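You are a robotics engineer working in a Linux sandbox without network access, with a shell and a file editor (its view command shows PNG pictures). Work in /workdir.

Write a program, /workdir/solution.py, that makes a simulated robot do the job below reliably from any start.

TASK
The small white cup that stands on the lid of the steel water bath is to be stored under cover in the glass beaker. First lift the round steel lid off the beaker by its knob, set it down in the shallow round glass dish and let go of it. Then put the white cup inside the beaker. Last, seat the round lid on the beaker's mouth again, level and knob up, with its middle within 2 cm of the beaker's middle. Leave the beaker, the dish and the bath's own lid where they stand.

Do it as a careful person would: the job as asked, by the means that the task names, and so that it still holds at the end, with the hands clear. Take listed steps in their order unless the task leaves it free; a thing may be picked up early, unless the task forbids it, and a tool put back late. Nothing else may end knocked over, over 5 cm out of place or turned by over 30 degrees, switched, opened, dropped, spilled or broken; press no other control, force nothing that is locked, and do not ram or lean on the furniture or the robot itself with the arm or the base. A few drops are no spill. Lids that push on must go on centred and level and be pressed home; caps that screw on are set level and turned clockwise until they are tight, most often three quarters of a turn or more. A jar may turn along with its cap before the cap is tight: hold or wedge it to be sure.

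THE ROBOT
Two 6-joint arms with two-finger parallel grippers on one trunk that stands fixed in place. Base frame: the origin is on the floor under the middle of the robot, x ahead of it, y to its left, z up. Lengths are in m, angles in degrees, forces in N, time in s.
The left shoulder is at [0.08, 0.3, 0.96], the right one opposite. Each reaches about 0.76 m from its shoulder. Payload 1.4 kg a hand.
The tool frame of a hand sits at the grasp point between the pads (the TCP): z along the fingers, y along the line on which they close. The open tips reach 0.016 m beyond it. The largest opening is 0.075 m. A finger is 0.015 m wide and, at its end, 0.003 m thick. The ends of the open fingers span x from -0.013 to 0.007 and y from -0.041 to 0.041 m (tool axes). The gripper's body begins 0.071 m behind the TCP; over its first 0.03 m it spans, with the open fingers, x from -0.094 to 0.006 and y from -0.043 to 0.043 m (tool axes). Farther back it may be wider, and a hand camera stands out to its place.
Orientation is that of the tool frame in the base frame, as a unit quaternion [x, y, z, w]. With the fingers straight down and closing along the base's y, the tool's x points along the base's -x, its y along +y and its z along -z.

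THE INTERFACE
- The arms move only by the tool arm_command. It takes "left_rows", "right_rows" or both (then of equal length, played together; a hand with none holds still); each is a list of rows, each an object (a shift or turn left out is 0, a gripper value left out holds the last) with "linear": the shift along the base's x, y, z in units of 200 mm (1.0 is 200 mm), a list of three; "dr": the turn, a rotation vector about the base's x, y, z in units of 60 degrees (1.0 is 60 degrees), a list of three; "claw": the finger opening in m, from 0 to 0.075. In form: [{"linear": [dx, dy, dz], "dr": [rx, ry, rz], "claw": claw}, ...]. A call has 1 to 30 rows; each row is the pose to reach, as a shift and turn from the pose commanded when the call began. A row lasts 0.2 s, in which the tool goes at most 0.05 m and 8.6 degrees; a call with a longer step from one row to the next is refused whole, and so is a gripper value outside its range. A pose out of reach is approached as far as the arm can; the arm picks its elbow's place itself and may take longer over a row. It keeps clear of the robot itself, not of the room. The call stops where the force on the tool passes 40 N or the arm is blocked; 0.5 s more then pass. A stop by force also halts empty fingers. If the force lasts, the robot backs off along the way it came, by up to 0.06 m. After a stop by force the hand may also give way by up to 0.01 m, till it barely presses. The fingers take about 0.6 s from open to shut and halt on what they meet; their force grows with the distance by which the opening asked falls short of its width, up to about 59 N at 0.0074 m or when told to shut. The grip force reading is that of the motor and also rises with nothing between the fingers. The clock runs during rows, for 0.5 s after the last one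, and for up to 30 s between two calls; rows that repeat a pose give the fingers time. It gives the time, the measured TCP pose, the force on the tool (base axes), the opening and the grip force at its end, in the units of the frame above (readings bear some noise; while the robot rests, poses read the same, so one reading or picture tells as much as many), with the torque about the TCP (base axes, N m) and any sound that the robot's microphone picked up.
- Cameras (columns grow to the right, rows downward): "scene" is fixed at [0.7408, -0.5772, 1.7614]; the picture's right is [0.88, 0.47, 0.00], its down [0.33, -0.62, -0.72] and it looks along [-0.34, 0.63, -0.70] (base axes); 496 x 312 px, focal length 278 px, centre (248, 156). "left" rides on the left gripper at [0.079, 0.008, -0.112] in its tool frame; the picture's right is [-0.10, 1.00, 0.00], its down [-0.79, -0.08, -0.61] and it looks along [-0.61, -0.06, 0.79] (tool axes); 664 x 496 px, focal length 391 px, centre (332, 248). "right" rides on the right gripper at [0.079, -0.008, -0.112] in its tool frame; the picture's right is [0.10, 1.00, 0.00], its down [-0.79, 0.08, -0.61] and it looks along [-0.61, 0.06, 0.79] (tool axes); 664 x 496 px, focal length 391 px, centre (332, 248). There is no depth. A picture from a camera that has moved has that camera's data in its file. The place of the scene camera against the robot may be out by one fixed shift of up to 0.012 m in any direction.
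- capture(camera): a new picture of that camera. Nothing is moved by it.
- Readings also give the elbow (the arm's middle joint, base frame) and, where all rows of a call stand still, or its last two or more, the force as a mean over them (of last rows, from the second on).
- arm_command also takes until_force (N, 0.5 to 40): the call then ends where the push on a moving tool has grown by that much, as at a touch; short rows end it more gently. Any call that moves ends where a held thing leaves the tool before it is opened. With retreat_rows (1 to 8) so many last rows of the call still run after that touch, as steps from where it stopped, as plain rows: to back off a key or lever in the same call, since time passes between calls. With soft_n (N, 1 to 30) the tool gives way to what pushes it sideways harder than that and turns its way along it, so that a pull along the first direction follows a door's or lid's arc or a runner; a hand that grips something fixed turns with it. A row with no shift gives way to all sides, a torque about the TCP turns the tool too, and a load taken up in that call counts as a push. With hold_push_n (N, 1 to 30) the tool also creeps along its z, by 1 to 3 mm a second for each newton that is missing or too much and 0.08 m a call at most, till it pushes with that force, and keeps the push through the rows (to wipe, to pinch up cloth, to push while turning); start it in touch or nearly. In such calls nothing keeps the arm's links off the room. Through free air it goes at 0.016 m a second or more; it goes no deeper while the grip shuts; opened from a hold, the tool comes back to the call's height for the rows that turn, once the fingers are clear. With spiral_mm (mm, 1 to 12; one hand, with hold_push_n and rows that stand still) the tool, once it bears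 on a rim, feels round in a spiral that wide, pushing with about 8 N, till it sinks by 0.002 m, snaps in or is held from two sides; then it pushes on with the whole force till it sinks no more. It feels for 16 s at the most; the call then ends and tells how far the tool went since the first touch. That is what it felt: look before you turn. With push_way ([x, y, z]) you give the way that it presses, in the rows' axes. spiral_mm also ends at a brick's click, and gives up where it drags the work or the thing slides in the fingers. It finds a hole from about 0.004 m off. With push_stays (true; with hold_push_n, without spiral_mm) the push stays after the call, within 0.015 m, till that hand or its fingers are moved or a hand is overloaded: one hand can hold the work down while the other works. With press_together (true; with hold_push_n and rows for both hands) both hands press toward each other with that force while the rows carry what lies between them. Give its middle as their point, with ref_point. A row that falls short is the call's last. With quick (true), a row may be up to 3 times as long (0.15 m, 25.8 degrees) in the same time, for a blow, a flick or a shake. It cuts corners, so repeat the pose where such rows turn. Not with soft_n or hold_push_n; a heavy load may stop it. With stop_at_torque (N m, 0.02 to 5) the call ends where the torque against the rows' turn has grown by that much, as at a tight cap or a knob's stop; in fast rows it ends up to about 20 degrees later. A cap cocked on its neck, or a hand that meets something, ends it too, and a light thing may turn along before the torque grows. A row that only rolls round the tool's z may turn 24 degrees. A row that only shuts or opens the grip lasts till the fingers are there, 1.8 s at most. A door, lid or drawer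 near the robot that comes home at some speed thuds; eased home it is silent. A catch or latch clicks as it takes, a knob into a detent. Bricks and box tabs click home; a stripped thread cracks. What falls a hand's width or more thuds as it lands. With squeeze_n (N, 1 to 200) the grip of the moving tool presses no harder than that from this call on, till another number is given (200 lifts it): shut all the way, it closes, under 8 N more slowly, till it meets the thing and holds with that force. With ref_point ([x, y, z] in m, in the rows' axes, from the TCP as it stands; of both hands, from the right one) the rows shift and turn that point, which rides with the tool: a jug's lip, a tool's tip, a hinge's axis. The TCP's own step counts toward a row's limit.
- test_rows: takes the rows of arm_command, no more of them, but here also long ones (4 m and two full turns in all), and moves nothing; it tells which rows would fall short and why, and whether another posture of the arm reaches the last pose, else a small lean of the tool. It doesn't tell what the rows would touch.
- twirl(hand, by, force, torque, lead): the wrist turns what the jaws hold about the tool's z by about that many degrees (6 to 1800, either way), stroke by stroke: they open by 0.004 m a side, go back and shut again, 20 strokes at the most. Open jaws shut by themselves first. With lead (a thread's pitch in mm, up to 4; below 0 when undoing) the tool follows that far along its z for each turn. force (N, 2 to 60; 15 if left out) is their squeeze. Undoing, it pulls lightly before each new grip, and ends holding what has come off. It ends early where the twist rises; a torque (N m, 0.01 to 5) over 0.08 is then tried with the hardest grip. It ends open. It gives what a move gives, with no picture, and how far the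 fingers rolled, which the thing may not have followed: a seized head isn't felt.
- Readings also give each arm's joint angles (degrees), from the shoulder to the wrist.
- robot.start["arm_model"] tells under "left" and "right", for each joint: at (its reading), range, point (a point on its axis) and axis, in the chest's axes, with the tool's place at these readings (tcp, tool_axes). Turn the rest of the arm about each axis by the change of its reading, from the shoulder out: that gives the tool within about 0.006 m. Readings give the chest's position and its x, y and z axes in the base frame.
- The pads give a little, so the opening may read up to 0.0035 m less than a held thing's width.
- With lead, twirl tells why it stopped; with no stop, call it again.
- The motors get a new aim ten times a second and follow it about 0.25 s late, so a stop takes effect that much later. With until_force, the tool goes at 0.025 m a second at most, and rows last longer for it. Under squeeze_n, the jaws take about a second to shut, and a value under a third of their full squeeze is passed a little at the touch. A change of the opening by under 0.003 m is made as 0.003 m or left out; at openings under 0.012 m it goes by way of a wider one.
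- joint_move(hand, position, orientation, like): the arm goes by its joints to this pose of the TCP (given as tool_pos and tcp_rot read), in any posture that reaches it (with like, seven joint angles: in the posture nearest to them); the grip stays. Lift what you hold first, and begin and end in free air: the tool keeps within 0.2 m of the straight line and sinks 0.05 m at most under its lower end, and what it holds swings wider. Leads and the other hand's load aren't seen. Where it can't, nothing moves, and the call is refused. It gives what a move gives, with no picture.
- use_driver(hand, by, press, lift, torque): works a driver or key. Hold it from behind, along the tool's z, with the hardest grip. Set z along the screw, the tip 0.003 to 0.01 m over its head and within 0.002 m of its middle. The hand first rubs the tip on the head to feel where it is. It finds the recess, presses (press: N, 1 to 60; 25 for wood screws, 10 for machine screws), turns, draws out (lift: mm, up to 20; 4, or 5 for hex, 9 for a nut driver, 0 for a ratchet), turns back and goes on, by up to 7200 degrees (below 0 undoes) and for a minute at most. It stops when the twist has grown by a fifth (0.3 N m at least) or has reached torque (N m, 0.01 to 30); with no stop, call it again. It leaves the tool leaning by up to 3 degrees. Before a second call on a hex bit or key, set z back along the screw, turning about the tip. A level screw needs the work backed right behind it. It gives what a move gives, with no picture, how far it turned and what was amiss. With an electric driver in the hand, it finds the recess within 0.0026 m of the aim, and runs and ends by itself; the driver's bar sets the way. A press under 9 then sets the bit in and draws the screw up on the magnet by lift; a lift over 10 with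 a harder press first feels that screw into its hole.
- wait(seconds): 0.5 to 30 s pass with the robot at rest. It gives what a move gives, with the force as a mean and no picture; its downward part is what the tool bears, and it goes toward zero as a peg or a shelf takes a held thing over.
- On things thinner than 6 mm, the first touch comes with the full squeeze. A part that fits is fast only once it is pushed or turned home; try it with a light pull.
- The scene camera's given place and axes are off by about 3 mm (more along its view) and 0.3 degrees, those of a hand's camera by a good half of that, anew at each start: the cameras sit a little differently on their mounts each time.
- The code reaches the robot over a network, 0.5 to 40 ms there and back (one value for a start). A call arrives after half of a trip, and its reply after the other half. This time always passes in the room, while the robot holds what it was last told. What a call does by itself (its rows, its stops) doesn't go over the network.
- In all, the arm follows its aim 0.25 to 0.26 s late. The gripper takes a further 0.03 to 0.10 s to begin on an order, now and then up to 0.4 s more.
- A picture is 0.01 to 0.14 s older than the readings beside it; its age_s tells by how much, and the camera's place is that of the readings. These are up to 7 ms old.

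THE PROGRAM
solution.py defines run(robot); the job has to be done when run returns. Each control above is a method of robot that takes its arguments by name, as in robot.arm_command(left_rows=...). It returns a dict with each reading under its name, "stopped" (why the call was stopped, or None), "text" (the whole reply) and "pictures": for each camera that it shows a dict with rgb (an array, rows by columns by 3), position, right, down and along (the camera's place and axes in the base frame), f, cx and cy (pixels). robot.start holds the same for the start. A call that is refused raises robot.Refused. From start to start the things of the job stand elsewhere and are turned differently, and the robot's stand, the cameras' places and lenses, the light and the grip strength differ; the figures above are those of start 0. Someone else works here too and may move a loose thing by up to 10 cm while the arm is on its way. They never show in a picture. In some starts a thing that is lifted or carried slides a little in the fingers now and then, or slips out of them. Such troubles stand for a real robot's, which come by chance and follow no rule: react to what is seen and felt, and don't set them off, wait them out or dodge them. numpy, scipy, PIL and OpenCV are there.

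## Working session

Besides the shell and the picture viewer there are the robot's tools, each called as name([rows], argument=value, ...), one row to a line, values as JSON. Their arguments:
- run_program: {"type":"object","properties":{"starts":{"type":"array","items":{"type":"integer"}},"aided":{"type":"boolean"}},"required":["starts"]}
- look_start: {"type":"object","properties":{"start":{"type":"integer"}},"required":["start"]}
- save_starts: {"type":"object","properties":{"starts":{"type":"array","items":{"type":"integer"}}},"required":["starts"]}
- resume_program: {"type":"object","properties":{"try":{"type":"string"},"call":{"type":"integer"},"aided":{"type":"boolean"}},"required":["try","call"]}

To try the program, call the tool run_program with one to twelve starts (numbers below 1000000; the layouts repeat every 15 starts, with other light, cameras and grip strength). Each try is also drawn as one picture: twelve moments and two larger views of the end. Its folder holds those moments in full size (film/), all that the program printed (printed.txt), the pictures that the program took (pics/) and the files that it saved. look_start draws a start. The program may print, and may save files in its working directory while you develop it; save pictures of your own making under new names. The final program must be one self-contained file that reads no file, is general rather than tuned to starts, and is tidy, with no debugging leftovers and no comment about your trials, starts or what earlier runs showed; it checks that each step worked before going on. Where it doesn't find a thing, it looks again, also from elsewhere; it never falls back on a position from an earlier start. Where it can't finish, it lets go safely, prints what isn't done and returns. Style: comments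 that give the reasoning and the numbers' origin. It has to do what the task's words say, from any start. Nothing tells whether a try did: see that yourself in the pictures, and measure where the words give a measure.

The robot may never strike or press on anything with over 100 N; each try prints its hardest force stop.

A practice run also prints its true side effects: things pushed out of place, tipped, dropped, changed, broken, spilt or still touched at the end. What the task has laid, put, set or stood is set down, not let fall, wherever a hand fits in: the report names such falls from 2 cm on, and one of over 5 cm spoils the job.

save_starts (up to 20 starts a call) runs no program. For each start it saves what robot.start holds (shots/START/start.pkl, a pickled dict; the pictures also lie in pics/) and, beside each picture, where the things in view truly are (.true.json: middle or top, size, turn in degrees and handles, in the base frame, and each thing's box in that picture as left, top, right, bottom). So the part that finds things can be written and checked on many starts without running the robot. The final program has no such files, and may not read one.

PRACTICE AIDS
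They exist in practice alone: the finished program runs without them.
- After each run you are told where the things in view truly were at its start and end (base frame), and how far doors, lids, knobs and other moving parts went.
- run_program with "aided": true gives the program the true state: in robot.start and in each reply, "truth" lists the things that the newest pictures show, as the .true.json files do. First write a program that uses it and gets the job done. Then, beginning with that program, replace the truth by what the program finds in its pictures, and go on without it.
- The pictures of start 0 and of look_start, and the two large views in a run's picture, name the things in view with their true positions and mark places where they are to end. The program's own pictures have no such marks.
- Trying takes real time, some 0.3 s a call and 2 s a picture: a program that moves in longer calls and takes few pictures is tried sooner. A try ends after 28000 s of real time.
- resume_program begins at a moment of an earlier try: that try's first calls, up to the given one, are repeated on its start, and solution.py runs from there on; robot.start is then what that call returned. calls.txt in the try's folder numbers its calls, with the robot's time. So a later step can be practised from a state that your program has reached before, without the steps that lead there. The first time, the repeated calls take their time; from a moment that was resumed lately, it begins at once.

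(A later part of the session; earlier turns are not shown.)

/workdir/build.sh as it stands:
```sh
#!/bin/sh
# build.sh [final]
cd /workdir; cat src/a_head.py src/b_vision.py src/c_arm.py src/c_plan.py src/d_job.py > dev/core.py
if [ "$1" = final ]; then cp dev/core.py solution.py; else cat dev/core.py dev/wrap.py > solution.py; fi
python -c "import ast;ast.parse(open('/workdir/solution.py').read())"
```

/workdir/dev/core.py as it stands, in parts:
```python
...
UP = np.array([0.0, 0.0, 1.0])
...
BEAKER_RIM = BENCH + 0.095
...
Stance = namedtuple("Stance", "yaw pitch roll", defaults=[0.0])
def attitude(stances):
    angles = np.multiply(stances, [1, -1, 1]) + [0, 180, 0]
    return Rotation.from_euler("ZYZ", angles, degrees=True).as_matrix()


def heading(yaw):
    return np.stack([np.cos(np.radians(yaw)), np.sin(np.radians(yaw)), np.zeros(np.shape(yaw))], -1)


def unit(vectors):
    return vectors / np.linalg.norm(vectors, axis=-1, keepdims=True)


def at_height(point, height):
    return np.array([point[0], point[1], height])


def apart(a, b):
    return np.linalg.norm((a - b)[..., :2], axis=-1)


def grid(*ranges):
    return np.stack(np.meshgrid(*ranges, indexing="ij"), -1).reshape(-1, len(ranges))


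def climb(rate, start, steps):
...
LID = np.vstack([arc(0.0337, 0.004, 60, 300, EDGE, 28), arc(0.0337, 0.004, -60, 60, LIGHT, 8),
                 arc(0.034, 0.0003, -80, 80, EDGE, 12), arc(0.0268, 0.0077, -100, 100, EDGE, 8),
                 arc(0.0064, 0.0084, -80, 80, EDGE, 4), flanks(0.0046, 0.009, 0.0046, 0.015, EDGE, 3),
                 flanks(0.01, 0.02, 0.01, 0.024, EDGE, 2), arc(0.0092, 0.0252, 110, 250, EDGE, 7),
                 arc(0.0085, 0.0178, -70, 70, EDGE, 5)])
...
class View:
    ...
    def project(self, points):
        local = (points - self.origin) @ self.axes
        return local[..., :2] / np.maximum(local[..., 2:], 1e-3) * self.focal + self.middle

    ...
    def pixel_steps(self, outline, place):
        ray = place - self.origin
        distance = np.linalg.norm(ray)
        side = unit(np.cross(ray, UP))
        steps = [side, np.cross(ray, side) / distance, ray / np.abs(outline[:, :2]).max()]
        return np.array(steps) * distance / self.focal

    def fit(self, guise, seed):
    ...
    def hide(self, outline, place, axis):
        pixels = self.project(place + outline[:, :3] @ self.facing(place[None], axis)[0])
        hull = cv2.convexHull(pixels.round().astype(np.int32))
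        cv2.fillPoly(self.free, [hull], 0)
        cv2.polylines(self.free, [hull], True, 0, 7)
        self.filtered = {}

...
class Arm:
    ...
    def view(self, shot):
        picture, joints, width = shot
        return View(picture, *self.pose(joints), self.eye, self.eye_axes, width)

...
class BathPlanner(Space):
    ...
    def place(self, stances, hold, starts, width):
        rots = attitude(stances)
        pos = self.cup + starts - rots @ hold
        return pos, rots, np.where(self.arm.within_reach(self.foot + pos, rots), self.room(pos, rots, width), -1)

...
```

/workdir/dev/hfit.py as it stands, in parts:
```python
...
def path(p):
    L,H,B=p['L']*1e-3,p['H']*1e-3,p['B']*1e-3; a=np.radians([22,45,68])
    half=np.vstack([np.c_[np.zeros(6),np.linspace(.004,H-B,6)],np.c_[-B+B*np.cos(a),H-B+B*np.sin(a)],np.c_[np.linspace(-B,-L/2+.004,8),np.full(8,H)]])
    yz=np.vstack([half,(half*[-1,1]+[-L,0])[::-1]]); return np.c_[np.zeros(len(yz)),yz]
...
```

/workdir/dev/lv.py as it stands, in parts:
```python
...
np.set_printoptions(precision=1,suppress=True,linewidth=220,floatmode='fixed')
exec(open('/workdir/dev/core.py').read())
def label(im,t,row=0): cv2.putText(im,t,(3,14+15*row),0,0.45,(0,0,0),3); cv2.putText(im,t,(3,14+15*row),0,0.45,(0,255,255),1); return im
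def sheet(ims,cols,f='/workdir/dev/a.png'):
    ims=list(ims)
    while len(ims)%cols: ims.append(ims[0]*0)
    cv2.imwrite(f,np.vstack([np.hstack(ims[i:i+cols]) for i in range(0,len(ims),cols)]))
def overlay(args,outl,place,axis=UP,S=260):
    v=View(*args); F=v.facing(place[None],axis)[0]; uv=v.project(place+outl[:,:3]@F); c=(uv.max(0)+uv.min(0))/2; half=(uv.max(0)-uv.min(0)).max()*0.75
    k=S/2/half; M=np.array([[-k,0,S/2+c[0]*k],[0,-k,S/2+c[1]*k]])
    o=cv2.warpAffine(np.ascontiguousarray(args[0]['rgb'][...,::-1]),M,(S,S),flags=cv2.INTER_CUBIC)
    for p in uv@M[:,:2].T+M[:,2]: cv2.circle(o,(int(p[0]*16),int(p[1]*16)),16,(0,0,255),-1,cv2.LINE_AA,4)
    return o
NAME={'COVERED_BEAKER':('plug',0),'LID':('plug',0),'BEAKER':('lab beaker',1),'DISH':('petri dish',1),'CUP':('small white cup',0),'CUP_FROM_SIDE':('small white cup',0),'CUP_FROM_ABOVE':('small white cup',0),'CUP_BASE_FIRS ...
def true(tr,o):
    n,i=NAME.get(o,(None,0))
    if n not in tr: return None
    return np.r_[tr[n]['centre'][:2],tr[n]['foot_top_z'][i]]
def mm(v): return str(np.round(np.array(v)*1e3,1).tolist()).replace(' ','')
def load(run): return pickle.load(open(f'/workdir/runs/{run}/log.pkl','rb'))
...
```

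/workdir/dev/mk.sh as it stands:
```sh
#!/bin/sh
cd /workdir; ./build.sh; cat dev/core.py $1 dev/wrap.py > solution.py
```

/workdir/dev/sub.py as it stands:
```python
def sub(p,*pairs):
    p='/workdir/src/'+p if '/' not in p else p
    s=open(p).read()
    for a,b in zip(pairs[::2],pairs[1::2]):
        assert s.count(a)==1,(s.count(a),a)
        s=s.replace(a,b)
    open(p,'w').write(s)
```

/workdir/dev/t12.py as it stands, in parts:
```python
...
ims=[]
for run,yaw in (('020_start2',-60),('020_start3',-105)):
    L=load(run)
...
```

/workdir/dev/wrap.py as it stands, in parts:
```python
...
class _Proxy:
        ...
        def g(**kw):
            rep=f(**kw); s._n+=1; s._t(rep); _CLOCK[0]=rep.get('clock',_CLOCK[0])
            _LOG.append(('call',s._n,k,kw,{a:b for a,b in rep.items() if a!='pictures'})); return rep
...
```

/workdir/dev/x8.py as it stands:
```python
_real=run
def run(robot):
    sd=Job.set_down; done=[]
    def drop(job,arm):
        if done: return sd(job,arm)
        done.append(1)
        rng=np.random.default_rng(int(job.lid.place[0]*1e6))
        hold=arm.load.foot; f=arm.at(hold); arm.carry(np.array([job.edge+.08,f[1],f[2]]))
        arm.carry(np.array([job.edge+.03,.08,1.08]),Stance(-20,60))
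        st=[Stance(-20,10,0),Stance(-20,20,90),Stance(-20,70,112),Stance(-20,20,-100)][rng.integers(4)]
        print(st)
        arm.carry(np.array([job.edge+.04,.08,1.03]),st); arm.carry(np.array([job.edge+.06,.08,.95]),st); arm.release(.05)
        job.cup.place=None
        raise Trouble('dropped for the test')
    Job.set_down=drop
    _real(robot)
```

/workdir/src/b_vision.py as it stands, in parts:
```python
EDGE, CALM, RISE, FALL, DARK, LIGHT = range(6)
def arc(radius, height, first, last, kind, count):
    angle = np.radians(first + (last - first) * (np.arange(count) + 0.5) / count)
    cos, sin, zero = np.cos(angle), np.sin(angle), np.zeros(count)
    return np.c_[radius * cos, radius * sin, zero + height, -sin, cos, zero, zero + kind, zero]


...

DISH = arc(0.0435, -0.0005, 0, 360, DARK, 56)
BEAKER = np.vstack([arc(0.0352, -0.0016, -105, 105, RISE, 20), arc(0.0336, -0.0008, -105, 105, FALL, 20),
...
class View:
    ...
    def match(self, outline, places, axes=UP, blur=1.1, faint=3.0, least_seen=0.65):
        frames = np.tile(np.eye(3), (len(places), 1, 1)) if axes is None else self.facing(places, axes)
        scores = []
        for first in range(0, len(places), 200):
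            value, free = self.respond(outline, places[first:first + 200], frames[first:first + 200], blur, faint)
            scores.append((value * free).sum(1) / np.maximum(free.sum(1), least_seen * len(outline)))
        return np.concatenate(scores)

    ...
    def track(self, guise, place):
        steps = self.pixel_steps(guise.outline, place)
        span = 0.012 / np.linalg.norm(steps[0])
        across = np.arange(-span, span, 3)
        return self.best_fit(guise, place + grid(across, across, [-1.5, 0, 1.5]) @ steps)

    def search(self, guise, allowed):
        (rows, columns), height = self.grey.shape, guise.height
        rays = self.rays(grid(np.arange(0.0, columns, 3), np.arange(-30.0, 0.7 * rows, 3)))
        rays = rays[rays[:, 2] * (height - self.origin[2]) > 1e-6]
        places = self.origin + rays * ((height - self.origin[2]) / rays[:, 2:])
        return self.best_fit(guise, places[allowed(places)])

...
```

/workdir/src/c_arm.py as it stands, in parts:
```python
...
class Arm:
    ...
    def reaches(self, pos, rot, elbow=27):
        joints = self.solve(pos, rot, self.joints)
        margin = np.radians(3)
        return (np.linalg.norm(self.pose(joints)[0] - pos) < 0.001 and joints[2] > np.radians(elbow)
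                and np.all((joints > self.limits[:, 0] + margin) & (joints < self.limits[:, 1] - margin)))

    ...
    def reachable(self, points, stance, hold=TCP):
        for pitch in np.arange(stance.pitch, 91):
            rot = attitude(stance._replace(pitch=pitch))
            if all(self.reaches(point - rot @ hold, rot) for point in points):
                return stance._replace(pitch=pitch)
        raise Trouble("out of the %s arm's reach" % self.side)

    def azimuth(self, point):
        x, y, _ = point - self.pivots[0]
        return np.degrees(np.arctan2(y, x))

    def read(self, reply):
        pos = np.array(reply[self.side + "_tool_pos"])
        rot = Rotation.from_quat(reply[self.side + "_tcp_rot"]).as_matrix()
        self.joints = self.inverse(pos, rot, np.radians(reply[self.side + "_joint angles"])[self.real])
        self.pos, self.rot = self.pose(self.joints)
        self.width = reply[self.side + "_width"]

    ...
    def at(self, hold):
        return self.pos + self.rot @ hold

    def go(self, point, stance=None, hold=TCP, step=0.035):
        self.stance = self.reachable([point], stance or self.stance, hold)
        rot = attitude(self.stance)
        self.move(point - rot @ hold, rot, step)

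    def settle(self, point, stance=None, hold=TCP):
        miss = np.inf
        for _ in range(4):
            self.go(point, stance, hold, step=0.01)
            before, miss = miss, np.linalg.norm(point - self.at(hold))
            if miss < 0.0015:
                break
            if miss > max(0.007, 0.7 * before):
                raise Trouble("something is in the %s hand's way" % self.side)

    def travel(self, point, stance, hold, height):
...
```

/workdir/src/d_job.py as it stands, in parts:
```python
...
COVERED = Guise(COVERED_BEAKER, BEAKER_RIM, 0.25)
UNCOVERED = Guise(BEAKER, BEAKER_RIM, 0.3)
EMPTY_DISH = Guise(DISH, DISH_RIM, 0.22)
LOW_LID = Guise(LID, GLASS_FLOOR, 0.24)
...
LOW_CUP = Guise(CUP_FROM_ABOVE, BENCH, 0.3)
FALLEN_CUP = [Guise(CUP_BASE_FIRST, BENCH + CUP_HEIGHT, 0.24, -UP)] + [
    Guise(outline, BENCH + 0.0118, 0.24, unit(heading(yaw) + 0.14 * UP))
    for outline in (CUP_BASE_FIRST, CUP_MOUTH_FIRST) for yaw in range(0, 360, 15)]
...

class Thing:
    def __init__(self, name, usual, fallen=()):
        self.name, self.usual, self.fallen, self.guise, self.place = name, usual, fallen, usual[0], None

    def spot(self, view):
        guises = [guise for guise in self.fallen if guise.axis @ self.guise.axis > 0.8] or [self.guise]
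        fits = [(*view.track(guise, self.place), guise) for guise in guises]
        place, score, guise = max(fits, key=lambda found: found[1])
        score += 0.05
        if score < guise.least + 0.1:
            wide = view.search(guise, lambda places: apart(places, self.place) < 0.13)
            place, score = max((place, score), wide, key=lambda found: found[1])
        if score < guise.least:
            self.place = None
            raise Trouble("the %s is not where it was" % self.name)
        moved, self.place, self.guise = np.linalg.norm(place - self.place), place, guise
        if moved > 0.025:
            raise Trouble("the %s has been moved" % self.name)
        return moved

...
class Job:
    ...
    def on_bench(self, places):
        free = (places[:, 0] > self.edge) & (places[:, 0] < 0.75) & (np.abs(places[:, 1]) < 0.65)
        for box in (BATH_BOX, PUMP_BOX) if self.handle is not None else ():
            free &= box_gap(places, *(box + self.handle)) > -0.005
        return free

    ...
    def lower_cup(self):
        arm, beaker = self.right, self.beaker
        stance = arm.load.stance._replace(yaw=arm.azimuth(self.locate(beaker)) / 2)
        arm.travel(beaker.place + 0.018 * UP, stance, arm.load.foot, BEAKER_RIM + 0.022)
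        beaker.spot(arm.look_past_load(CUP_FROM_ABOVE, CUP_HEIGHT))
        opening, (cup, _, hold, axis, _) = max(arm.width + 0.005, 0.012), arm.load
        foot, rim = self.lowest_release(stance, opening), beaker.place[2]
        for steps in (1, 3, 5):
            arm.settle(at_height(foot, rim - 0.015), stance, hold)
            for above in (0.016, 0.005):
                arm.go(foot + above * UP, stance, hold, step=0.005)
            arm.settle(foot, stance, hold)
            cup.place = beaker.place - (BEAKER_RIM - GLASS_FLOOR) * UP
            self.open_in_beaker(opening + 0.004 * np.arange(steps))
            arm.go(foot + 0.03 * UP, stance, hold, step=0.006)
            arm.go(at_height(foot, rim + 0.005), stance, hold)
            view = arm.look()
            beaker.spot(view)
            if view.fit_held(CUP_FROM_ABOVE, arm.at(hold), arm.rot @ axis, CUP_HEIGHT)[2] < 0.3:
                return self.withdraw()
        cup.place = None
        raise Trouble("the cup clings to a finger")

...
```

```bash
cd /workdir && python - <<'E'
exec(open('dev/sub.py').read())
sub('c_arm.py','''        for pitch in np.arange(stance.pitch, 91):
            rot = attitude(stance._replace(pitch=pitch))
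            if all(self.reaches(point - rot @ hold, rot) for point in points):
                return stance._replace(pitch=pitch)
''','''        for yaw, pitch in grid(np.linspace(stance.yaw, self.azimuth(points[0]), 4), np.arange(stance.pitch, 91)):
            rot = attitude([yaw, pitch, stance.roll])
            if all(self.reaches(point - rot @ hold, rot) for point in points):
                return Stance(yaw, pitch, stance.roll)
''','''        miss = np.inf
        for _ in range(4):
            self.go(point, stance, hold, step=0.01)
            before, miss = miss, np.linalg.norm(point - self.at(hold))
            if miss < 0.0015:
                break
            if miss > max(0.007, 0.7 * before):
''','''        for again in range(4):
            before = self.at(hold)
            self.go(point, stance, hold, step=0.01)
            miss = np.linalg.norm(point - self.at(hold))
            if miss < 0.0015:
                break
            if again and miss > 0.007 and np.linalg.norm(self.at(hold) - before) < 0.5 * miss:
''')
sub('b_vision.py','''DISH = arc(''','''def in_any_light(outline):
    outline = outline.copy()
    outline[np.isin(outline[:, 6], (RISE, FALL)), 6] = EDGE
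    return outline


DISH = arc(''')
sub('d_job.py','''        guises = [guise for guise in self.fallen if guise.axis @ self.guise.axis > 0.8] or [self.guise]
''','''        guises = [guise._replace(outline=in_any_light(guise.outline)) for guise in self.fallen
                  if guise.axis @ self.guise.axis > 0.8] or [self.guise]
''','''        arm.travel(beaker.place + 0.018 * UP, stance, arm.load.foot, BEAKER_RIM + 0.022)
''','''        arm.travel(at_height(beaker.place, BEAKER_RIM + 0.028), stance, arm.load.foot, BEAKER_RIM + 0.028)
''')
E
./build.sh; cat > dev/t13.py <<'E'
import sys,time; sys.path.insert(0,'/workdir/dev')
from lv import *
for run,yaw,t0,t1 in (('020_start2',-60,130,999),('020_start3',-105,120,999),('020_start4',None,120,999),('022_start2',15,190,200),('022_start4',None,180,190),('022_start11',-108,176,600)):
    L=load(run); o=[]
    for e in [e for e in L if e[0]=='view' and t0<e[5]<t1 and 'look' in e[4]][:8]:
        v=View(*e[2]); c=np.array(e[3]['small white cup']['centre'])
        T=Thing('cup',[LOW_CUP],FALLEN_CUP); a=-UP if yaw is None else unit(heading(yaw+10)+.14*UP)
        T.guise=max(FALLEN_CUP,key=lambda g:g.axis@a); T.place=c-.0105*a+[.004,.004,0]
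        try: T.spot(v); o.append('%.2f y%d '%(v.match(T.guise.outline,T.place[None],T.guise.axis)[0],np.degrees(np.arctan2(*T.guise.axis[1::-1])))+mm((T.place+.0105*T.guise.axis-c).round(3)).replace('.0',''))
        except Trouble as t: o.append(str(t)[8:18])
    print(run,yaw,' | '.join(o))
E
python dev/t13.py
```

```text
020_start2 -60 0.40 y-59 [-2,-1,3] | has been m | 0.40 y-59 [3,-3,-3] | 0.42 y-59 [4,-4,-5]
020_start3 -105 0.41 y-105 [5,2,-1] | 0.38 y-105 [4,1,0] | 0.30 y-105 [3,1,3] | 0.29 y-105 [2,1,3]
020_start4 None 0.40 y-180 [-1,-1,3] | 0.38 y-180 [6,1,-1] | 0.45 y-180 [4,-3,-2] | 0.42 y-180 [4,-3,-2] | 0.42 y-180 [-0,-1,3] | 0.44 y-180 [1,-2,1] | 0.29 y-180 [-1,-0,3] | 0.29 y-180 [2,-2,2]
022_start2 15 0.40 y14 [4,1,-0] | 0.25 y14 [3,1,0]
022_start4 None 0.46 y-180 [0,-3,0] | 0.38 y-180 [-1,-4,-1]
022_start11 -108 0.26 y-105 [0,-0,1] | 0.28 y-105 [1,3,-2] | 0.31 y-105 [1,0,-4] | 0.29 y-105 [2,0,-4] | 0.32 y-105 [1,-1,-5]
```

```bash
cd /workdir && python - <<'E'
exec(open('dev/sub.py').read())
sub('b_vision.py','''def in_any_light(outline):
    outline = outline.copy()
    outline[np.isin(outline[:, 6], (RISE, FALL)), 6] = EDGE
    return outline


''','')
sub('d_job.py','''        guises = [guise._replace(outline=in_any_light(guise.outline)) for guise in self.fallen
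                  if guise.axis @ self.guise.axis > 0.8] or [self.guise]
        fits = [(*view.track(guise, self.place), guise) for guise in guises]
''','''        fits = [(*view.track(in_any_light(guise), self.place), guise) for guise in self.fallen
                if guise.axis @ self.guise.axis > 0.8] or [(*view.track(self.guise, self.place), self.guise)]
''','''class Thing:''','''def in_any_light(guise):
    outline = guise.outline.copy()
    outline[np.isin(outline[:, 6], (RISE, FALL)), 6] = EDGE
    return guise._replace(outline=outline)


class Thing:''')
E
./build.sh; cat > dev/t10.py <<'E'
import sys,time; sys.path.insert(0,'/workdir/dev')
from lv import *
for run,t0 in [a.split(':') for a in sys.argv[1:]]:
    L=load(run)
    views=[e for e in L if e[0]=='view' and e[5]>float(t0)][:14]
    class J: pass
    J.handle=[e for e in L if e[0]=='fit_handle'][-1][4][0]; J.edge=float([e for e in L if e[0]=='note' and e[2].startswith('edge')][0][2].split()[1])
    o=[];o2=[];o3=[]
    for e in views:
        v=View(*e[2]); c=np.array(e[3]['small white cup']['centre']); t=time.time()
        R=[(*v.search(g,lambda p:Job.on_bench(J,p)),g) for g in FALLEN_CUP]; R=[r for r in R if r[0] is not None]
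        def d(r): return 1e3*np.linalg.norm(r[0]+.0105*r[2].axis-c)
        U=[(r[0],v.match(in_any_light(r[2]).outline,r[0][None],r[2].axis)[0],r[2]) for r in R]
        S=[(r[0],v.match(r[2].outline,r[0][None],r[2].axis,least_seen=.95)[0],r[2]) for r in R]
        for oo,RR in ((o,R),(o2,U),(o3,S)): oo.append([max([r[1] for r in RR if d(r)<30]+[0]),max([r[1] for r in RR if d(r)>30]+[0])])
    for nm,oo in (('signed',o),('unsigned',o2),('whole',o3)): print(run,nm,np.sort(oo,0)[::-1][:3].T.round(2).tolist())
E
python dev/t10.py 020_start2:70 020_start3:70 022_start4:210 > dev/g0.txt & python dev/t10.py 022_start11:100 022_start2:110 020_start4:70 > dev/g1.txt; wait; cat dev/g0.txt dev/g1.txt
```

```text
020_start2 signed [[0.37, 0.36, 0.34], [0.24, 0.2, 0.19]]
020_start2 unsigned [[0.37, 0.36, 0.34], [0.24, 0.21, 0.21]]
020_start2 whole [[0.37, 0.36, 0.34], [0.2, 0.19, 0.17]]
020_start3 signed [[0.3, 0.29, 0.27], [0.25, 0.22, 0.2]]
020_start3 unsigned [[0.38, 0.34, 0.31], [0.27, 0.22, 0.22]]
020_start3 whole [[0.3, 0.29, 0.27], [0.22, 0.2, 0.18]]
022_start4 signed [[0.31, 0.3, 0.16], [0.25, 0.21, 0.2]]
022_start4 unsigned [[0.31, 0.31, 0.19], [0.25, 0.25, 0.24]]
022_start4 whole [[0.31, 0.31, 0.16], [0.21, 0.2, 0.18]]
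022_start11 signed [[0.27, 0.23, 0.21], [0.23, 0.23, 0.2]]
022_start11 unsigned [[0.32, 0.28, 0.28], [0.25, 0.24, 0.23]]
022_start11 whole [[0.23, 0.22, 0.21], [0.16, 0.16, 0.16]]
022_start2 signed [[0.36, 0.33, 0.33], [0.26, 0.22, 0.22]]
022_start2 unsigned [[0.36, 0.33, 0.33], [0.26, 0.23, 0.22]]
022_start2 whole [[0.36, 0.33, 0.33], [0.22, 0.22, 0.19]]
020_start4 signed [[0.39, 0.37, 0.3], [0.21, 0.2, 0.2]]
020_start4 unsigned [[0.39, 0.37, 0.31], [0.25, 0.23, 0.22]]
020_start4 whole [[0.39, 0.37, 0.31], [0.16, 0.14, 0.14]]
```

```bash
cd /workdir && dev/mk.sh dev/x8.py
```

```text
(no output)
```

run_program(starts=[4,11,13], aided=true)

```text
start 4: the program crashed; ended at 200 s after 129 calls; force stops 0; side effects: none; picture: runs/023_start4/film.png
truly, at the start (base frame, m): plug middle [0.516, -0.089, 1.008], turned 9.0 degrees; petri dish middle [0.373, -0.208, 0.907], turned -36.0 degrees; small white cup middle [0.569, 0.385, 1.198], turned -90.0 degrees; lab beaker middle [0.514, -0.089, 0.947], turned 9.0 degrees; steel bath lid middle [0.565, 0.21, 1.207], turned -90.0 degrees; air pump middle [0.433, 0.554, 0.949], turned -15.0 degrees; rotameter valve middle [0.56, 0.453, 1.288], turned to 0.0 degrees (shut 0.0, open 270.0)
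truly, at the end (base frame, m): plug middle [0.374, -0.211, 0.917], turned 7.0 degrees; petri dish middle [0.374, -0.208, 0.907], turned -36.0 degrees; small white cup middle [0.366, 0.067, 0.913], turned 171.0 degrees; lab beaker middle [0.514, -0.09, 0.947], turned 9.0 degrees; steel bath lid middle [0.565, 0.21, 1.207], turned -90.0 degrees; warming bath return hose middle [0.673, 0.08, 1.283]
truly, parts that move: rotameter valve turns from 0 (shut) to 270 (open) degrees: 0 at the start, 0 to 0 on the way, 0 at the end; air pump knob turns from 0 (shut) to 270 (open) degrees: 0 at the start, 0 to 0 on the way, 0 at the end; warming bath switch turns from -10 (shut) to 10 (open) degrees: 10 at the start, 10 to 10 on the way, 10 at the end; warming bath temperature knob turns from 0 (shut) to 270 (open) degrees: 98 at the start, 98 to 98 on the way, 98 at the end; centre boss thumb screw turns from 0 (shut) to 180 (open) degrees: -0 at the start, -0 to -0 on the way, -0 at the end; lower boss wing screw turns from 0 (shut) to 180 (open) degrees: 0 at the start, 0 to 0 on the way, 0 at the end; lower boss thumb screw turns from 0 (shut) to 180 (open) degrees: -0 at the start, -0 to -0 on the way, -0 at the end; centre boss wing screw turns from 0 (shut) to 180 (open) degrees: 0 at the start, 0 to 0 on the way, 0 at the end
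Trouble: the dish is not where it was.
Stance(yaw=-20, pitch=20, roll=90)
Trouble: dropped for the test.
Traceback (most recent call last):
  File "solution.py", line 1229, in run
    try: _run(_Proxy(robot))
         ~~~~^^^^^^^^^^^^^^^
  File "solution.py", line 1161, in run
    _real(robot)
    ~~~~~^^^^^^^
  File "solution.py", line 1141, in run
    while steps and job.attempt(*steps[0][:2]):
                    ~~~~~~~~~~~^^^^^^^^^^^^^^^
  File "solution.py", line 1129, in attempt
    step()
    ~~~~^^
  File "solution.py", line 1100, in stow_cup
    self.shift_cup()
    ~~~~~~~~~~~~~~^^
  File "solution.py", line 1019, in shift_cup
    self.approach(arm, cup, stance, PAD_HOLD, offset, 0.022, 0.003)
    ~~~~~~~~~~~~~^^^^^^^^^^^^^^^^^^^^^^^^^^^^^^^^^^^^^^^^^^^^^^^^^^
  File "solution.py", line 874, in approach
    thing.spot(arm.look())
    ~~~~~~~~~~^^^^^^^^^^^^
  File "solution.py", line 747, in spot
    fits = [(*view.track(in_any_light(guise), self.place), guise) for guise in self.fallen
              ~~~~~~~~~~^^^^^^^^^^^^^^^^^^^^^^^^^^^^^^^^^
  File "solution.py", line 1193, in _g
    r=f(s,o,*a,**k); _LOG.append((nm,s.n,_name(o),[x for x in a if not callable(x)],r,_caller(),getattr(o,'axis',UP))); return r
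                                         ~~~~~^^^
  File "solution.py", line 1189, in _name
    def _name(o): return [k for k,v in globals().items() if v is getattr(o,'outline',o)][0]
                         ~~~~~~~~~~~~~~~~~~~~~~~~~~~~~~~~~~~~~~~~~~~~~~~~~~~~~~~~~~~~~~~^^^
IndexError: list index out of range

start 11: the program ran to its end; ended at 218 s after 163 calls; force stops 0; side effects: none; picture: runs/023_start11/film.png
truly, at the start (base frame, m): plug middle [0.419, -0.167, 1.008], turned 99.0 degrees; petri dish middle [0.433, -0.401, 0.907], turned 38.0 degrees; small white cup middle [0.569, 0.285, 1.198], turned -90.0 degrees; lab beaker middle [0.419, -0.169, 0.947], turned 99.0 degrees; air pump middle [0.433, 0.454, 0.949], turned -15.0 degrees; steel bath lid middle [0.565, 0.11, 1.207], turned -90.0 degrees; rotameter valve middle [0.56, 0.353, 1.288], turned to 0.0 degrees (shut 0.0, open 270.0); centre boss thumb screw middle [0.652, 0.438, 1.226], turned to -0.0 degrees (shut 0.0, open 180.0)
truly, at the end (base frame, m): plug middle [0.42, -0.167, 1.008], turned 84.0 degrees; petri dish middle [0.433, -0.401, 0.907], turned 38.0 degrees; small white cup middle [0.431, -0.174, 0.915], turned -23.0 degrees; lab beaker middle [0.421, -0.169, 0.947], turned 98.0 degrees; air pump middle [0.433, 0.454, 0.949], turned -15.0 degrees; rotameter valve middle [0.56, 0.353, 1.288], turned to 0.0 degrees (shut 0.0, open 270.0); steel bath lid middle [0.565, 0.11, 1.207], turned -90.0 degrees; centre boss thumb screw middle [0.652, 0.438, 1.226], turned to -0.0 degrees (shut 0.0, open 180.0)
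truly, parts that move: rotameter valve turns from 0 (shut) to 270 (open) degrees: 0 at the start, 0 to 0 on the way, 0 at the end; centre boss thumb screw turns from 0 (shut) to 180 (open) degrees: -0 at the start, -0 to -0 on the way, -0 at the end; air pump knob turns from 0 (shut) to 270 (open) degrees: 0 at the start, 0 to 0 on the way, 0 at the end; upper boss thumb screw turns from 0 (shut) to 180 (open) degrees: -0 at the start, -0 to -0 on the way, -0 at the end; upper boss wing screw turns from 0 (shut) to 180 (open) degrees: 0 at the start, 0 to 0 on the way, 0 at the end; lower boss thumb screw turns from 0 (shut) to 180 (open) degrees: -0 at the start, -0 to -0 on the way, -0 at the end; lower boss wing screw turns from 0 (shut) to 180 (open) degrees: 0 at the start, 0 to 0 on the way, 0 at the end; centre boss wing screw turns from 0 (shut) to 180 (open) degrees: 0 at the start, 0 to 0 on the way, 0 at the end
Stance(yaw=-20, pitch=10, roll=0)
Trouble: the left arm stopped in row 1 (left hand): the arm was blocked (hand on something outside); the commanded pose is now the measured one.
Done: the cup is under cover.

start 13: the program ran to its end; ended at 226 s after 170 calls; force stops 1, the hardest at 40 N; side effects: none; picture: runs/023_start13/film.png
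truly, at the start (base frame, m): plug middle [0.461, -0.084, 1.008], turned 43.0 degrees; petri dish middle [0.493, -0.346, 0.907], turned 80.0 degrees; small white cup middle [0.569, 0.435, 1.198], turned -90.0 degrees; lab beaker middle [0.46, -0.085, 0.947], turned 43.0 degrees; steel bath lid middle [0.565, 0.26, 1.207], turned -90.0 degrees; air pump middle [0.433, 0.604, 0.949], turned -15.0 degrees; rotameter valve middle [0.56, 0.503, 1.288], turned to 0.0 degrees (shut 0.0, open 270.0)
truly, at the end (base frame, m): plug middle [0.462, -0.082, 1.008], turned 43.0 degrees; petri dish middle [0.493, -0.345, 0.907], turned 80.0 degrees; small white cup middle [0.464, -0.08, 0.915], turned -75.0 degrees; lab beaker middle [0.46, -0.084, 0.947], turned 43.0 degrees; steel bath lid middle [0.565, 0.26, 1.207], turned -90.0 degrees; rotameter valve middle [0.56, 0.503, 1.288], turned to 0.0 degrees (shut 0.0, open 270.0)
truly, parts that move: rotameter valve turns from 0 (shut) to 270 (open) degrees: 0 at the start, 0 to 0 on the way, 0 at the end; warming bath switch turns from -10 (shut) to 10 (open) degrees: 10 at the start, 10 to 10 on the way, 10 at the end; warming bath temperature knob turns from 0 (shut) to 270 (open) degrees: 98 at the start, 98 to 98 on the way, 98 at the end; centre boss thumb screw turns from 0 (shut) to 180 (open) degrees: -0 at the start, -0 to -0 on the way, -0 at the end; upper boss thumb screw turns from 0 (shut) to 180 (open) degrees: -0 at the start, -0 to -0 on the way, -0 at the end; lower boss wing screw turns from 0 (shut) to 180 (open) degrees: 0 at the start, 0 to 0 on the way, 0 at the end; lower boss thumb screw turns from 0 (shut) to 180 (open) degrees: -0 at the start, -0 to -0 on the way, -0 at the end; centre boss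 wing screw turns from 0 (shut) to 180 (open) degrees: 0 at the start, 0 to 0 on the way, 0 at the end
Stance(yaw=-20, pitch=10, roll=0)
Trouble: the left arm stopped in row 3 (left hand): the force on the tool passed its limit at 40 N (the readings are from after the stop); the commanded pose is now the measured one.
Trouble: the cup has been moved.
Trouble: the cup has been moved.
Done: the cup is under cover.
```

```bash
cd /workdir && sed -i "s/if v is getattr(o,'outline',o)\]\[0\]/if isinstance(v,np.ndarray) and v.shape==getattr(o,'outline',o).shape and np.array_equal(v[:,:3],getattr(o,'outline',o)[:,:3])][0]/" dev/wrap.py; python dev/lv.py 023_start4 0 75 -p | cut -c1-150 | grep -v handle | head -30; python dev/lv.py 023_start11 -q | grep TROUBLE | cut -c150-;  python dev/lv.py 023_start13 75 170 | cut -c1-260
```

```text
14s #13 calib right [1.0, 0.06, 1.25] [-0.5452, -0.7, 1.2142]
14s #13 edge 0.314
14s #13 search DISH 0.52 err [6.9,-0.9,-8.7]
14s #13 search COVERED 0.33 err [3.0,-4.3,0.3]
14s #13 search LID 0.15 err [147.1,74.5,-90.0]
14s #13 search COVERED 0.04 err [-63.1,-188.5,-1.5]
14s #13 search LID 0.06 err [44.6,-145.8,-90.5]
14s #13 search COVERED 0.15 err [-4.9,-551.6,-1.8]
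14s #13 search LID 0.06 err [46.5,-76.6,-93.3]
14s #13 search COVERED 0.29 err [1.0,-3.0,0.4]
14s #13 search LID 0.24 err [-127.7,-115.3,-90.8]
23s #20 calib left [1.25, 0.12, 0.56] [-2.063, 0.9693, 2.213]
23s #20 choose right [12, 32, 0] take_lid
30s #21 right claw 0.05 -> 0.05 0.0
33s #24 track COVERED 0.34 err [1.5,-3.9,0.8] chg [-1.4,0.5,0.5]
38s #29 track COVERED 0.33 err [0.1,-2.3,1.3] chg [-1.4,1.6,0.4]
40s #30 right claw 0.0 -> 0.0192 21.9
46s #35 fit_held LID 0.41 err [2.1,-3.6,1.0] tilt [-1.5 -0.3] slid [0.7,-1.5,-4.7]
46s #35 track DISH 0.07 err [4.9,-3.9,-4.6] chg [-2.0,-3.0,4.1]
46s #35 search DISH 0.00 err [43.6,5.5,-1.1]
46s #35 TROUBLE the dish is not where it was spot<move_lid<uncover
50s #38 search DISH 0.01 err [102.2,56.5,-0.7]
52s #40 search DISH -0.00 err [105.8,-335.5,-0.7]
54s #42 search DISH -0.01 err [14.0,-94.6,-2.5]
56s #44 search DISH 0.43 err [7.1,-0.6,-8.8]
59s #46 fit_held LID 0.49 err [1.8,-3.1,1.1] tilt [-2.0 -0.1] slid [0.4,0.1,-0.0]
59s #46 track DISH 0.03 err [5.1,-2.7,-2.1] chg [-2.0,-2.1,6.7]
59s #46 search DISH 0.24 err [1.5,-3.4,-1.2]
64s #50 right claw 0.04 -> 0.04 0.1
66s #52 track LID 0.40 err [2.3,-1.8,-0.9] chg [1.8,-1.5,1.3]
e send<grip<release
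86s #65 STOP stopped in row 3 (left hand): the force on the tool passed its limit at 40 N (the readings are from after the stop); the commanded pose is now the measured one
86s #65 TROUBLE the left arm stopped in row 3 (left hand): the force on the tool passed its limit at 40 N (the readings are from after the stop); the commanded pose is now the measured one send<move<go
95s #70 left claw 0.05 -> 0.0499 0.1
97s #71 choose right [10, 19, 0] pinch_stance
98s #72 right claw 0.019 -> 0.0186 0.0
111s #80 track CUP_FRO -0.02 err [3.2,-59.5,-0.8] chg [24.2,-9.5,-0.8]
111s #80 search CUP_FRO 0.55 err [6.0,-17.0,-3.8]
111s #80 TROUBLE the cup has been moved spot<approach<pinch_cup
113s #81 choose right None pinch_stance
113s #81 choose left [-5, 32, 0] stow_cup
115s #82 left claw 0.044 -> 0.0429 0.0
125s #88 track CUP_FRO -0.01 err [-32.3,-57.8,3.1] chg [-26.2,-9.8,6.9]
125s #88 search CUP_FRO 0.56 err [6.6,0.3,-3.0]
125s #88 TROUBLE the cup has been moved spot<approach<shift_cup
127s #89 choose right None pinch_stance
127s #89 choose left [-28, 48, 0] stow_cup
129s #90 left claw 0.044 -> 0.0429 0.1
134s #95 track CUP_FRO 0.39 err [8.5,-5.9,-2.7] chg [2.0,-6.2,0.3]
136s #98 track CUP_FRO 0.40 err [5.4,-4.5,-1.0] chg [-3.1,1.4,1.7]
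140s #103 track CUP_FRO 0.33 err [8.5,-6.7,-2.3] chg [3.1,-2.2,-1.3]
140s #103 search CUP_FRO 0.33 err [7.7,-6.2,-2.0]
143s #106 track CUP_FRO 0.36 err [6.7,-5.2,-0.9] chg [-1.8,1.5,1.4]
148s #110 left claw 0.0 -> 0.0287 22.1
157s #116 left claw 0.05 -> 0.0502 0.1
159s #117 choose right [10, 19, 0] pinch_stance
160s #118 right claw 0.019 -> 0.0186 0.1
```

View /workdir/dev/a.png

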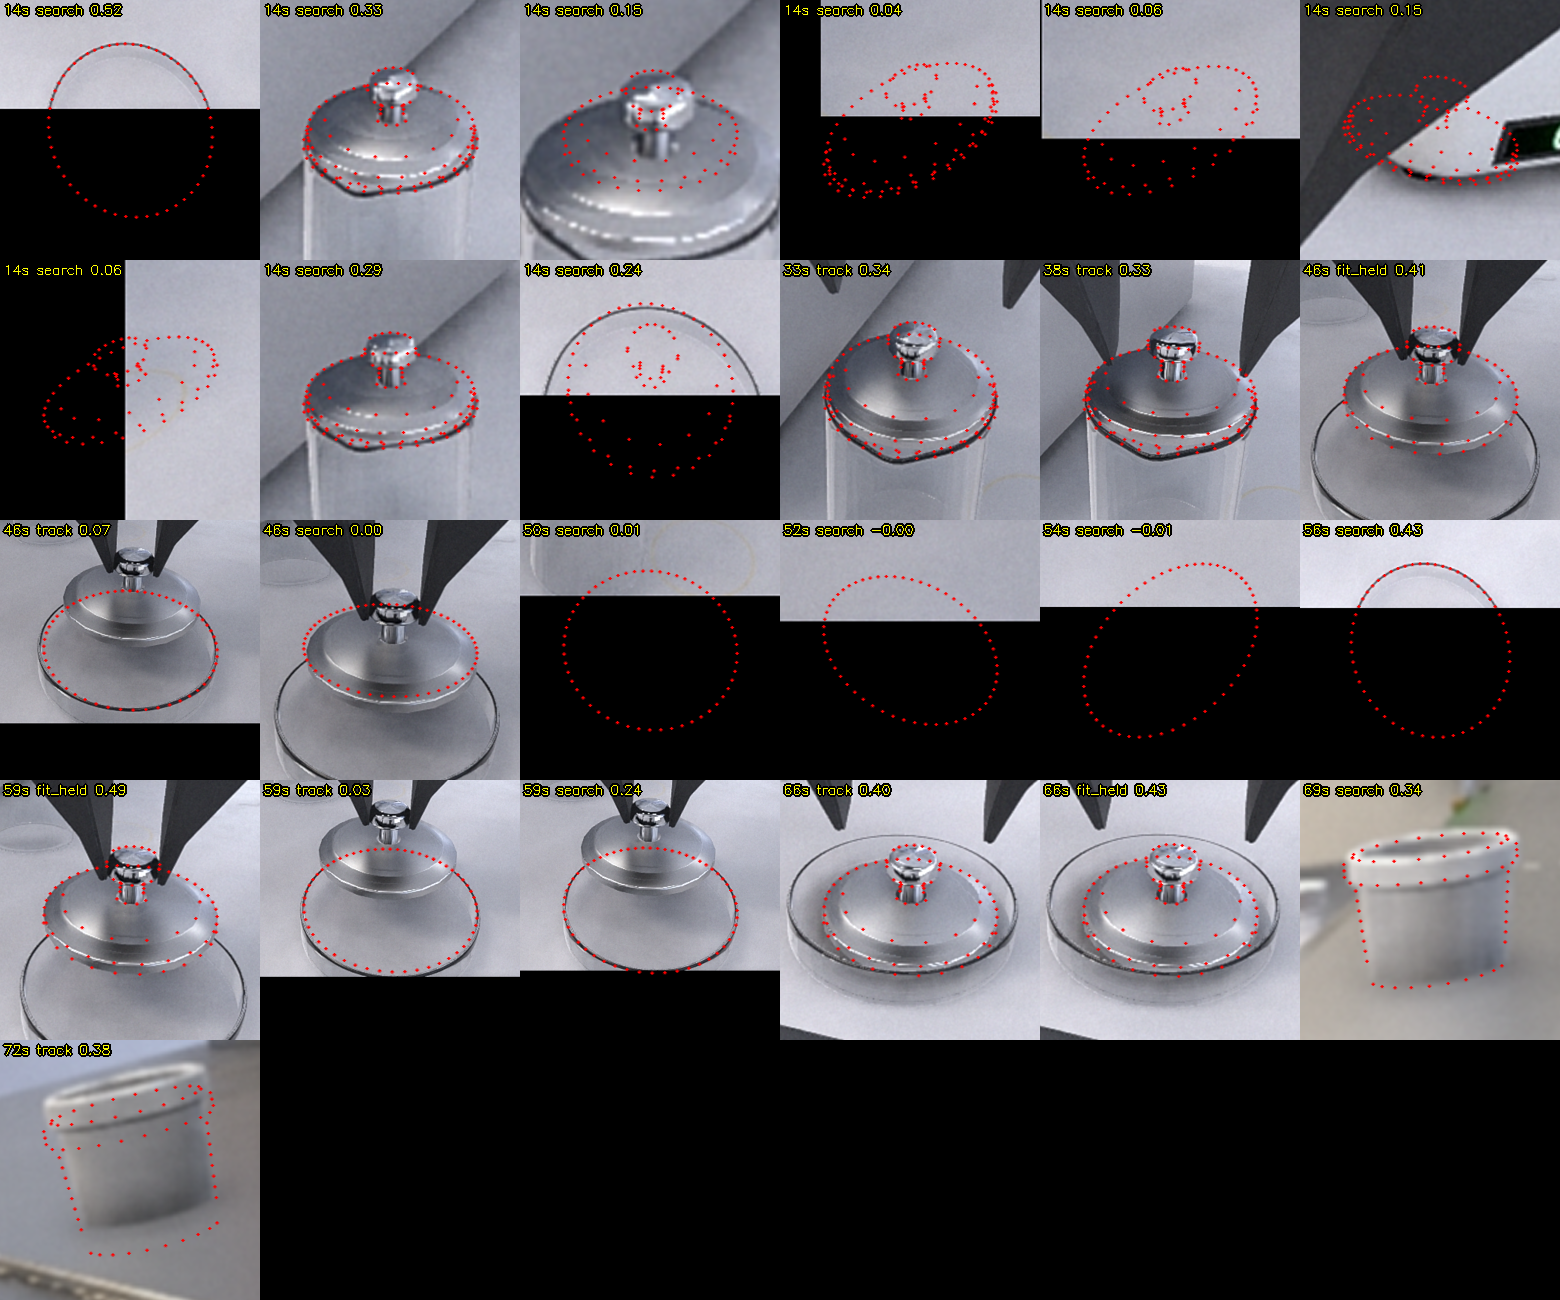

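```bash
cd /workdir && cat > dev/t14.py <<'E'
import sys,glob; sys.path.insert(0,'/workdir/dev')
from lv import *
ims=[]
for f in sorted(glob.glob('/workdir/runs/0[12][78239]_*'))+sorted(glob.glob('/workdir/runs/020_*')):
    try: L=load(f.split('/')[-1])
    except Exception: continue
    for i,e in enumerate(L):
        if e[0]=='track' and e[2]=='DISH':
            ve=L[e[1]]; v=View(*ve[2]); h=[x for x in L if x[0]=='fit_held' and x[1]==e[1]]
            if not h: continue
            v.hide(LID,*h[0][4][:2]); t=true(ve[3],'DISH'); st=v.pixel_steps(DISH,t)
            P=t+grid(np.arange(-16,17),np.arange(-16,17),np.arange(-6,7))@st
            s=v.match(DISH,P); p,sc=climb(lambda q:v.match(DISH,q),P[s.argmax()],st/2)
            s18=v.match(DISH,p+np.array([[0,0,0],[1.5,1.5,0],[0,0,1.5],[0,0,-1.5],[0,0,3]])@st,UP,1.8,2.0)
            print(f.split('/')[-1],'got %.2f'%e[4][1],'best %.2f'%sc,mm(p-t),'coarse',np.round(s18*100).astype(int),'dist %.2f'%np.linalg.norm(v.origin-t),'px/mm %.2f'%(st[2][2]*1e3))
            if len(ims)<4 and '023_start4' in f or len(ims)<2 and '022' in f: ims.append(overlay(ve[2],DISH,p,UP,700)[130:570])
sheet(ims,2)
E
python dev/t14.py
```

```text
017_start19 got 0.37 best 0.37 [0.8,-1.6,-1.3] coarse [ 57 -12   0 -15 -82] dist 0.17 px/mm -1.04
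017_start35 got 0.29 best 0.30 [1.9,0.2,-2.5] coarse [ 45  20 -24   9 -84] dist 0.16 px/mm -0.93
017_start45 got 0.34 best 0.34 [2.9,1.0,-0.6] coarse [ 56 -16  10  -4 -67] dist 0.16 px/mm -0.81
017_start53 got 0.34 best 0.34 [2.3,1.2,-0.4] coarse [ 58 -18   5 -18 -75] dist 0.17 px/mm -1.00
017_start54 got 0.34 best 0.34 [0.5,-1.0,0.4] coarse [ 38  27 -15 -17 -78] dist 0.16 px/mm -0.98
017_start8 got 0.34 best 0.34 [2.0,-1.0,-0.1] coarse [ 57 -23  13 -34 -80] dist 0.17 px/mm -1.00
018_start19 got 0.34 best 0.34 [1.4,-3.1,-1.5] coarse [ 57 -14   3 -18 -75] dist 0.17 px/mm -1.02
018_start27 got 0.29 best 0.30 [0.5,-1.5,-0.7] coarse [ 57 -21   6 -27 -82] dist 0.17 px/mm -1.10
018_start35 got 0.32 best 0.33 [3.0,-2.6,-1.9] coarse [ 57 -17   7 -14 -78] dist 0.16 px/mm -0.93
018_start57 got 0.30 best 0.30 [1.6,0.3,-1.1] coarse [ 53 -29  11 -32 -77] dist 0.16 px/mm -1.00
018_start58 got 0.25 best 0.25 [3.9,-4.4,-0.7] coarse [ 49 -20  13 -30 -67] dist 0.16 px/mm -0.99
018_start59 got 0.28 best 0.28 [-0.2,1.3,0.1] coarse [ 43 -20  17 -46 -64] dist 0.17 px/mm -1.03
022_start11 got 0.25 best 0.23 [1.0,-5.8,-2.0] coarse [ 48  -3  -5  -9 -70] dist 0.17 px/mm -1.01
022_start2 got 0.31 best 0.31 [2.8,1.9,-0.7] coarse [ 51 -14  18 -34 -63] dist 0.16 px/mm -1.00
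022_start3 got 0.37 best 0.37 [3.6,-1.1,-1.2] coarse [ 57 -10   2  -6 -71] dist 0.17 px/mm -1.01
022_start4 got 0.27 best 0.27 [1.0,-3.0,-0.8] coarse [ 48 -16  12 -33 -68] dist 0.16 px/mm -0.92
023_start11 got 0.25 best 0.25 [0.8,-4.9,-0.9] coarse [ 50 -18  12 -34 -65] dist 0.17 px/mm -1.02
023_start13 got 0.34 best 0.34 [4.3,-4.1,-2.2] coarse [ 54 -21  11 -20 -74] dist 0.16 px/mm -0.98
023_start4 got 0.07 best 0.24 [1.5,-3.2,-1.3] coarse [ 48 -19  11 -32 -71] dist 0.16 px/mm -0.92
023_start4 got 0.03 best 0.25 [1.5,-3.4,-1.2] coarse [ 44 -10   6 -25 -61] dist 0.16 px/mm -0.99
```

View /workdir/dev/a.png

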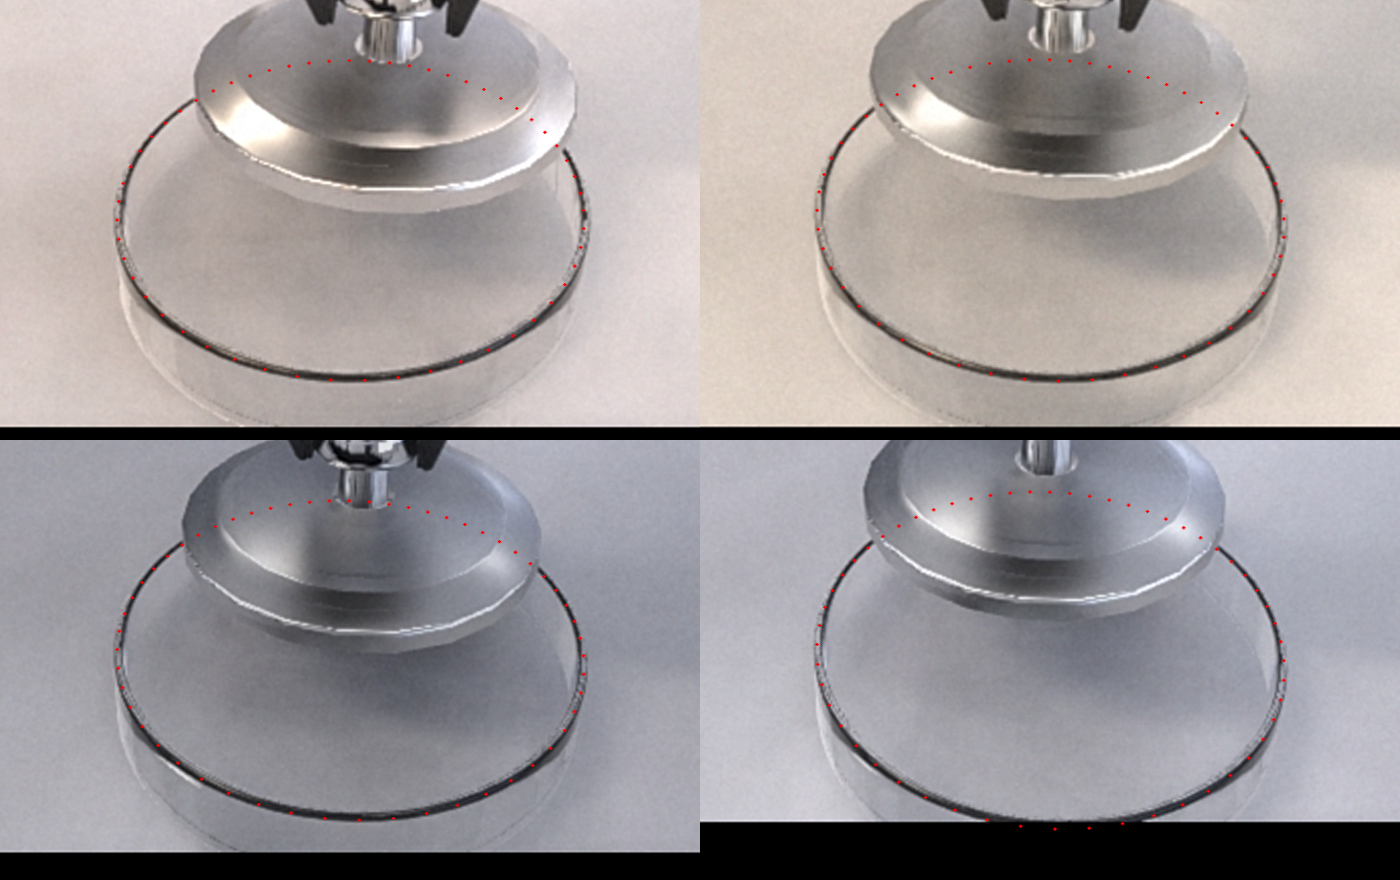

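```bash
cd /workdir && cat > dev/t15.py <<'E'
import sys,glob,time; sys.path.insert(0,'/workdir/dev')
from lv import *
GU={'DISH':EMPTY_DISH,'BEAKER':UNCOVERED,'COVERED_BEAKER':COVERED,'LID':LOW_LID,'CUP_FROM_ABOVE':LOW_CUP}
def best_fit(self, guise, places, blur, n=5):
    scores, pixels, fits = self.match(guise.outline, places, guise.axis, blur, 2.0), self.project(places), []
    for _ in range(n):
        best = np.argmax(scores)
        fits.append(self.fit(guise, places[best]))
        scores[np.linalg.norm(pixels - pixels[best], axis=1) < 8] = -1
    return max(fits, key=lambda found: found[1])
res={}
BL=(1.8,2.4,3.0,3.8)
for f in sorted(glob.glob('/workdir/runs/018_*')+glob.glob('/workdir/runs/02[23]_*'))[int(sys.argv[1])::2]:
    L=load(f.split('/')[-1]); seen=set(); jobs=[]
    for e in L:
        if e[0] in('track','search') and e[2] in GU and (e[1],e[2]) not in seen: seen.add((e[1],e[2])); jobs.append((e[1],e[2]))
        if e[0]=='search' and e[2]=='COVERED_BEAKER' and (e[1],'DISH') not in seen: seen.add((e[1],'DISH')); jobs.append((e[1],'DISH'))
    cnt={}
    for n,name in jobs:
        ve=L[n]; v=View(*ve[2]); t=true(ve[3],name); g=GU[name]
        if t is None or abs(t[2]-g.height)>.01: continue
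        h=[x for x in L if x[0]=='fit_held' and x[1]==n and 'look_past' in x[5]]
        if h: v.hide(globals()[h[0][2]],*h[0][4][:2])
        uv=v.project(t)
        if not(0<uv[0]<664 and 0<uv[1]<400): continue
        key=(name,'near' if np.linalg.norm(v.origin-t)<.24 else 'far'); cnt[key]=cnt.get(key,0)+1
        if cnt[key]>3: continue
        st=v.pixel_steps(g.outline,t); k=int(.012/np.linalg.norm(st[0])); a=np.arange(-k,k+1,1.5)
        P=t+grid(a,a,np.arange(-4,5))@st; p,sc=v.fit(g,P[v.match(g.outline,P,UP,1.5).argmax()])
        if sc<g.least: continue
        for shift in (0,1.5):
            rays=v.rays(grid(np.arange(shift,664,3),np.arange(-30.+shift,.7*496,3))); rays=rays[rays[:,2]*(g.height-v.origin[2])>1e-6]
            Q=v.origin+rays*((g.height-v.origin[2])/rays[:,2:]); Q=Q[apart(Q,t)<(.13 if key[1]=='near' else .2)]
            res.setdefault(key,[]).append([best_fit(v,g,Q,b)[1]<sc-.05 for b in BL])
for k,r in sorted(res.items()): print(k,len(r),np.sum(r,0))
E
python dev/t15.py 0 > dev/g0.txt & python dev/t15.py 1 > dev/g1.txt; wait; cat dev/g0.txt dev/g1.txt
```

```text
('BEAKER', 'near') 30 [0 0 0 0]
('COVERED_BEAKER', 'far') 26 [0 0 0 1]
('COVERED_BEAKER', 'near') 38 [0 0 0 0]
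('CUP_FROM_ABOVE', 'far') 8 [1 2 3 4]
('CUP_FROM_ABOVE', 'near') 28 [0 0 0 0]
('DISH', 'far') 12 [0 0 0 0]
('DISH', 'near') 16 [5 1 0 0]
('LID', 'near') 34 [0 0 0 0]
('BEAKER', 'near') 30 [0 0 0 0]
('COVERED_BEAKER', 'far') 16 [0 0 0 1]
('COVERED_BEAKER', 'near') 34 [0 0 0 0]
('CUP_FROM_ABOVE', 'near') 30 [0 0 0 0]
('DISH', 'far') 14 [0 0 0 0]
('DISH', 'near') 12 [2 1 0 0]
('LID', 'near') 32 [0 0 0 0]
```

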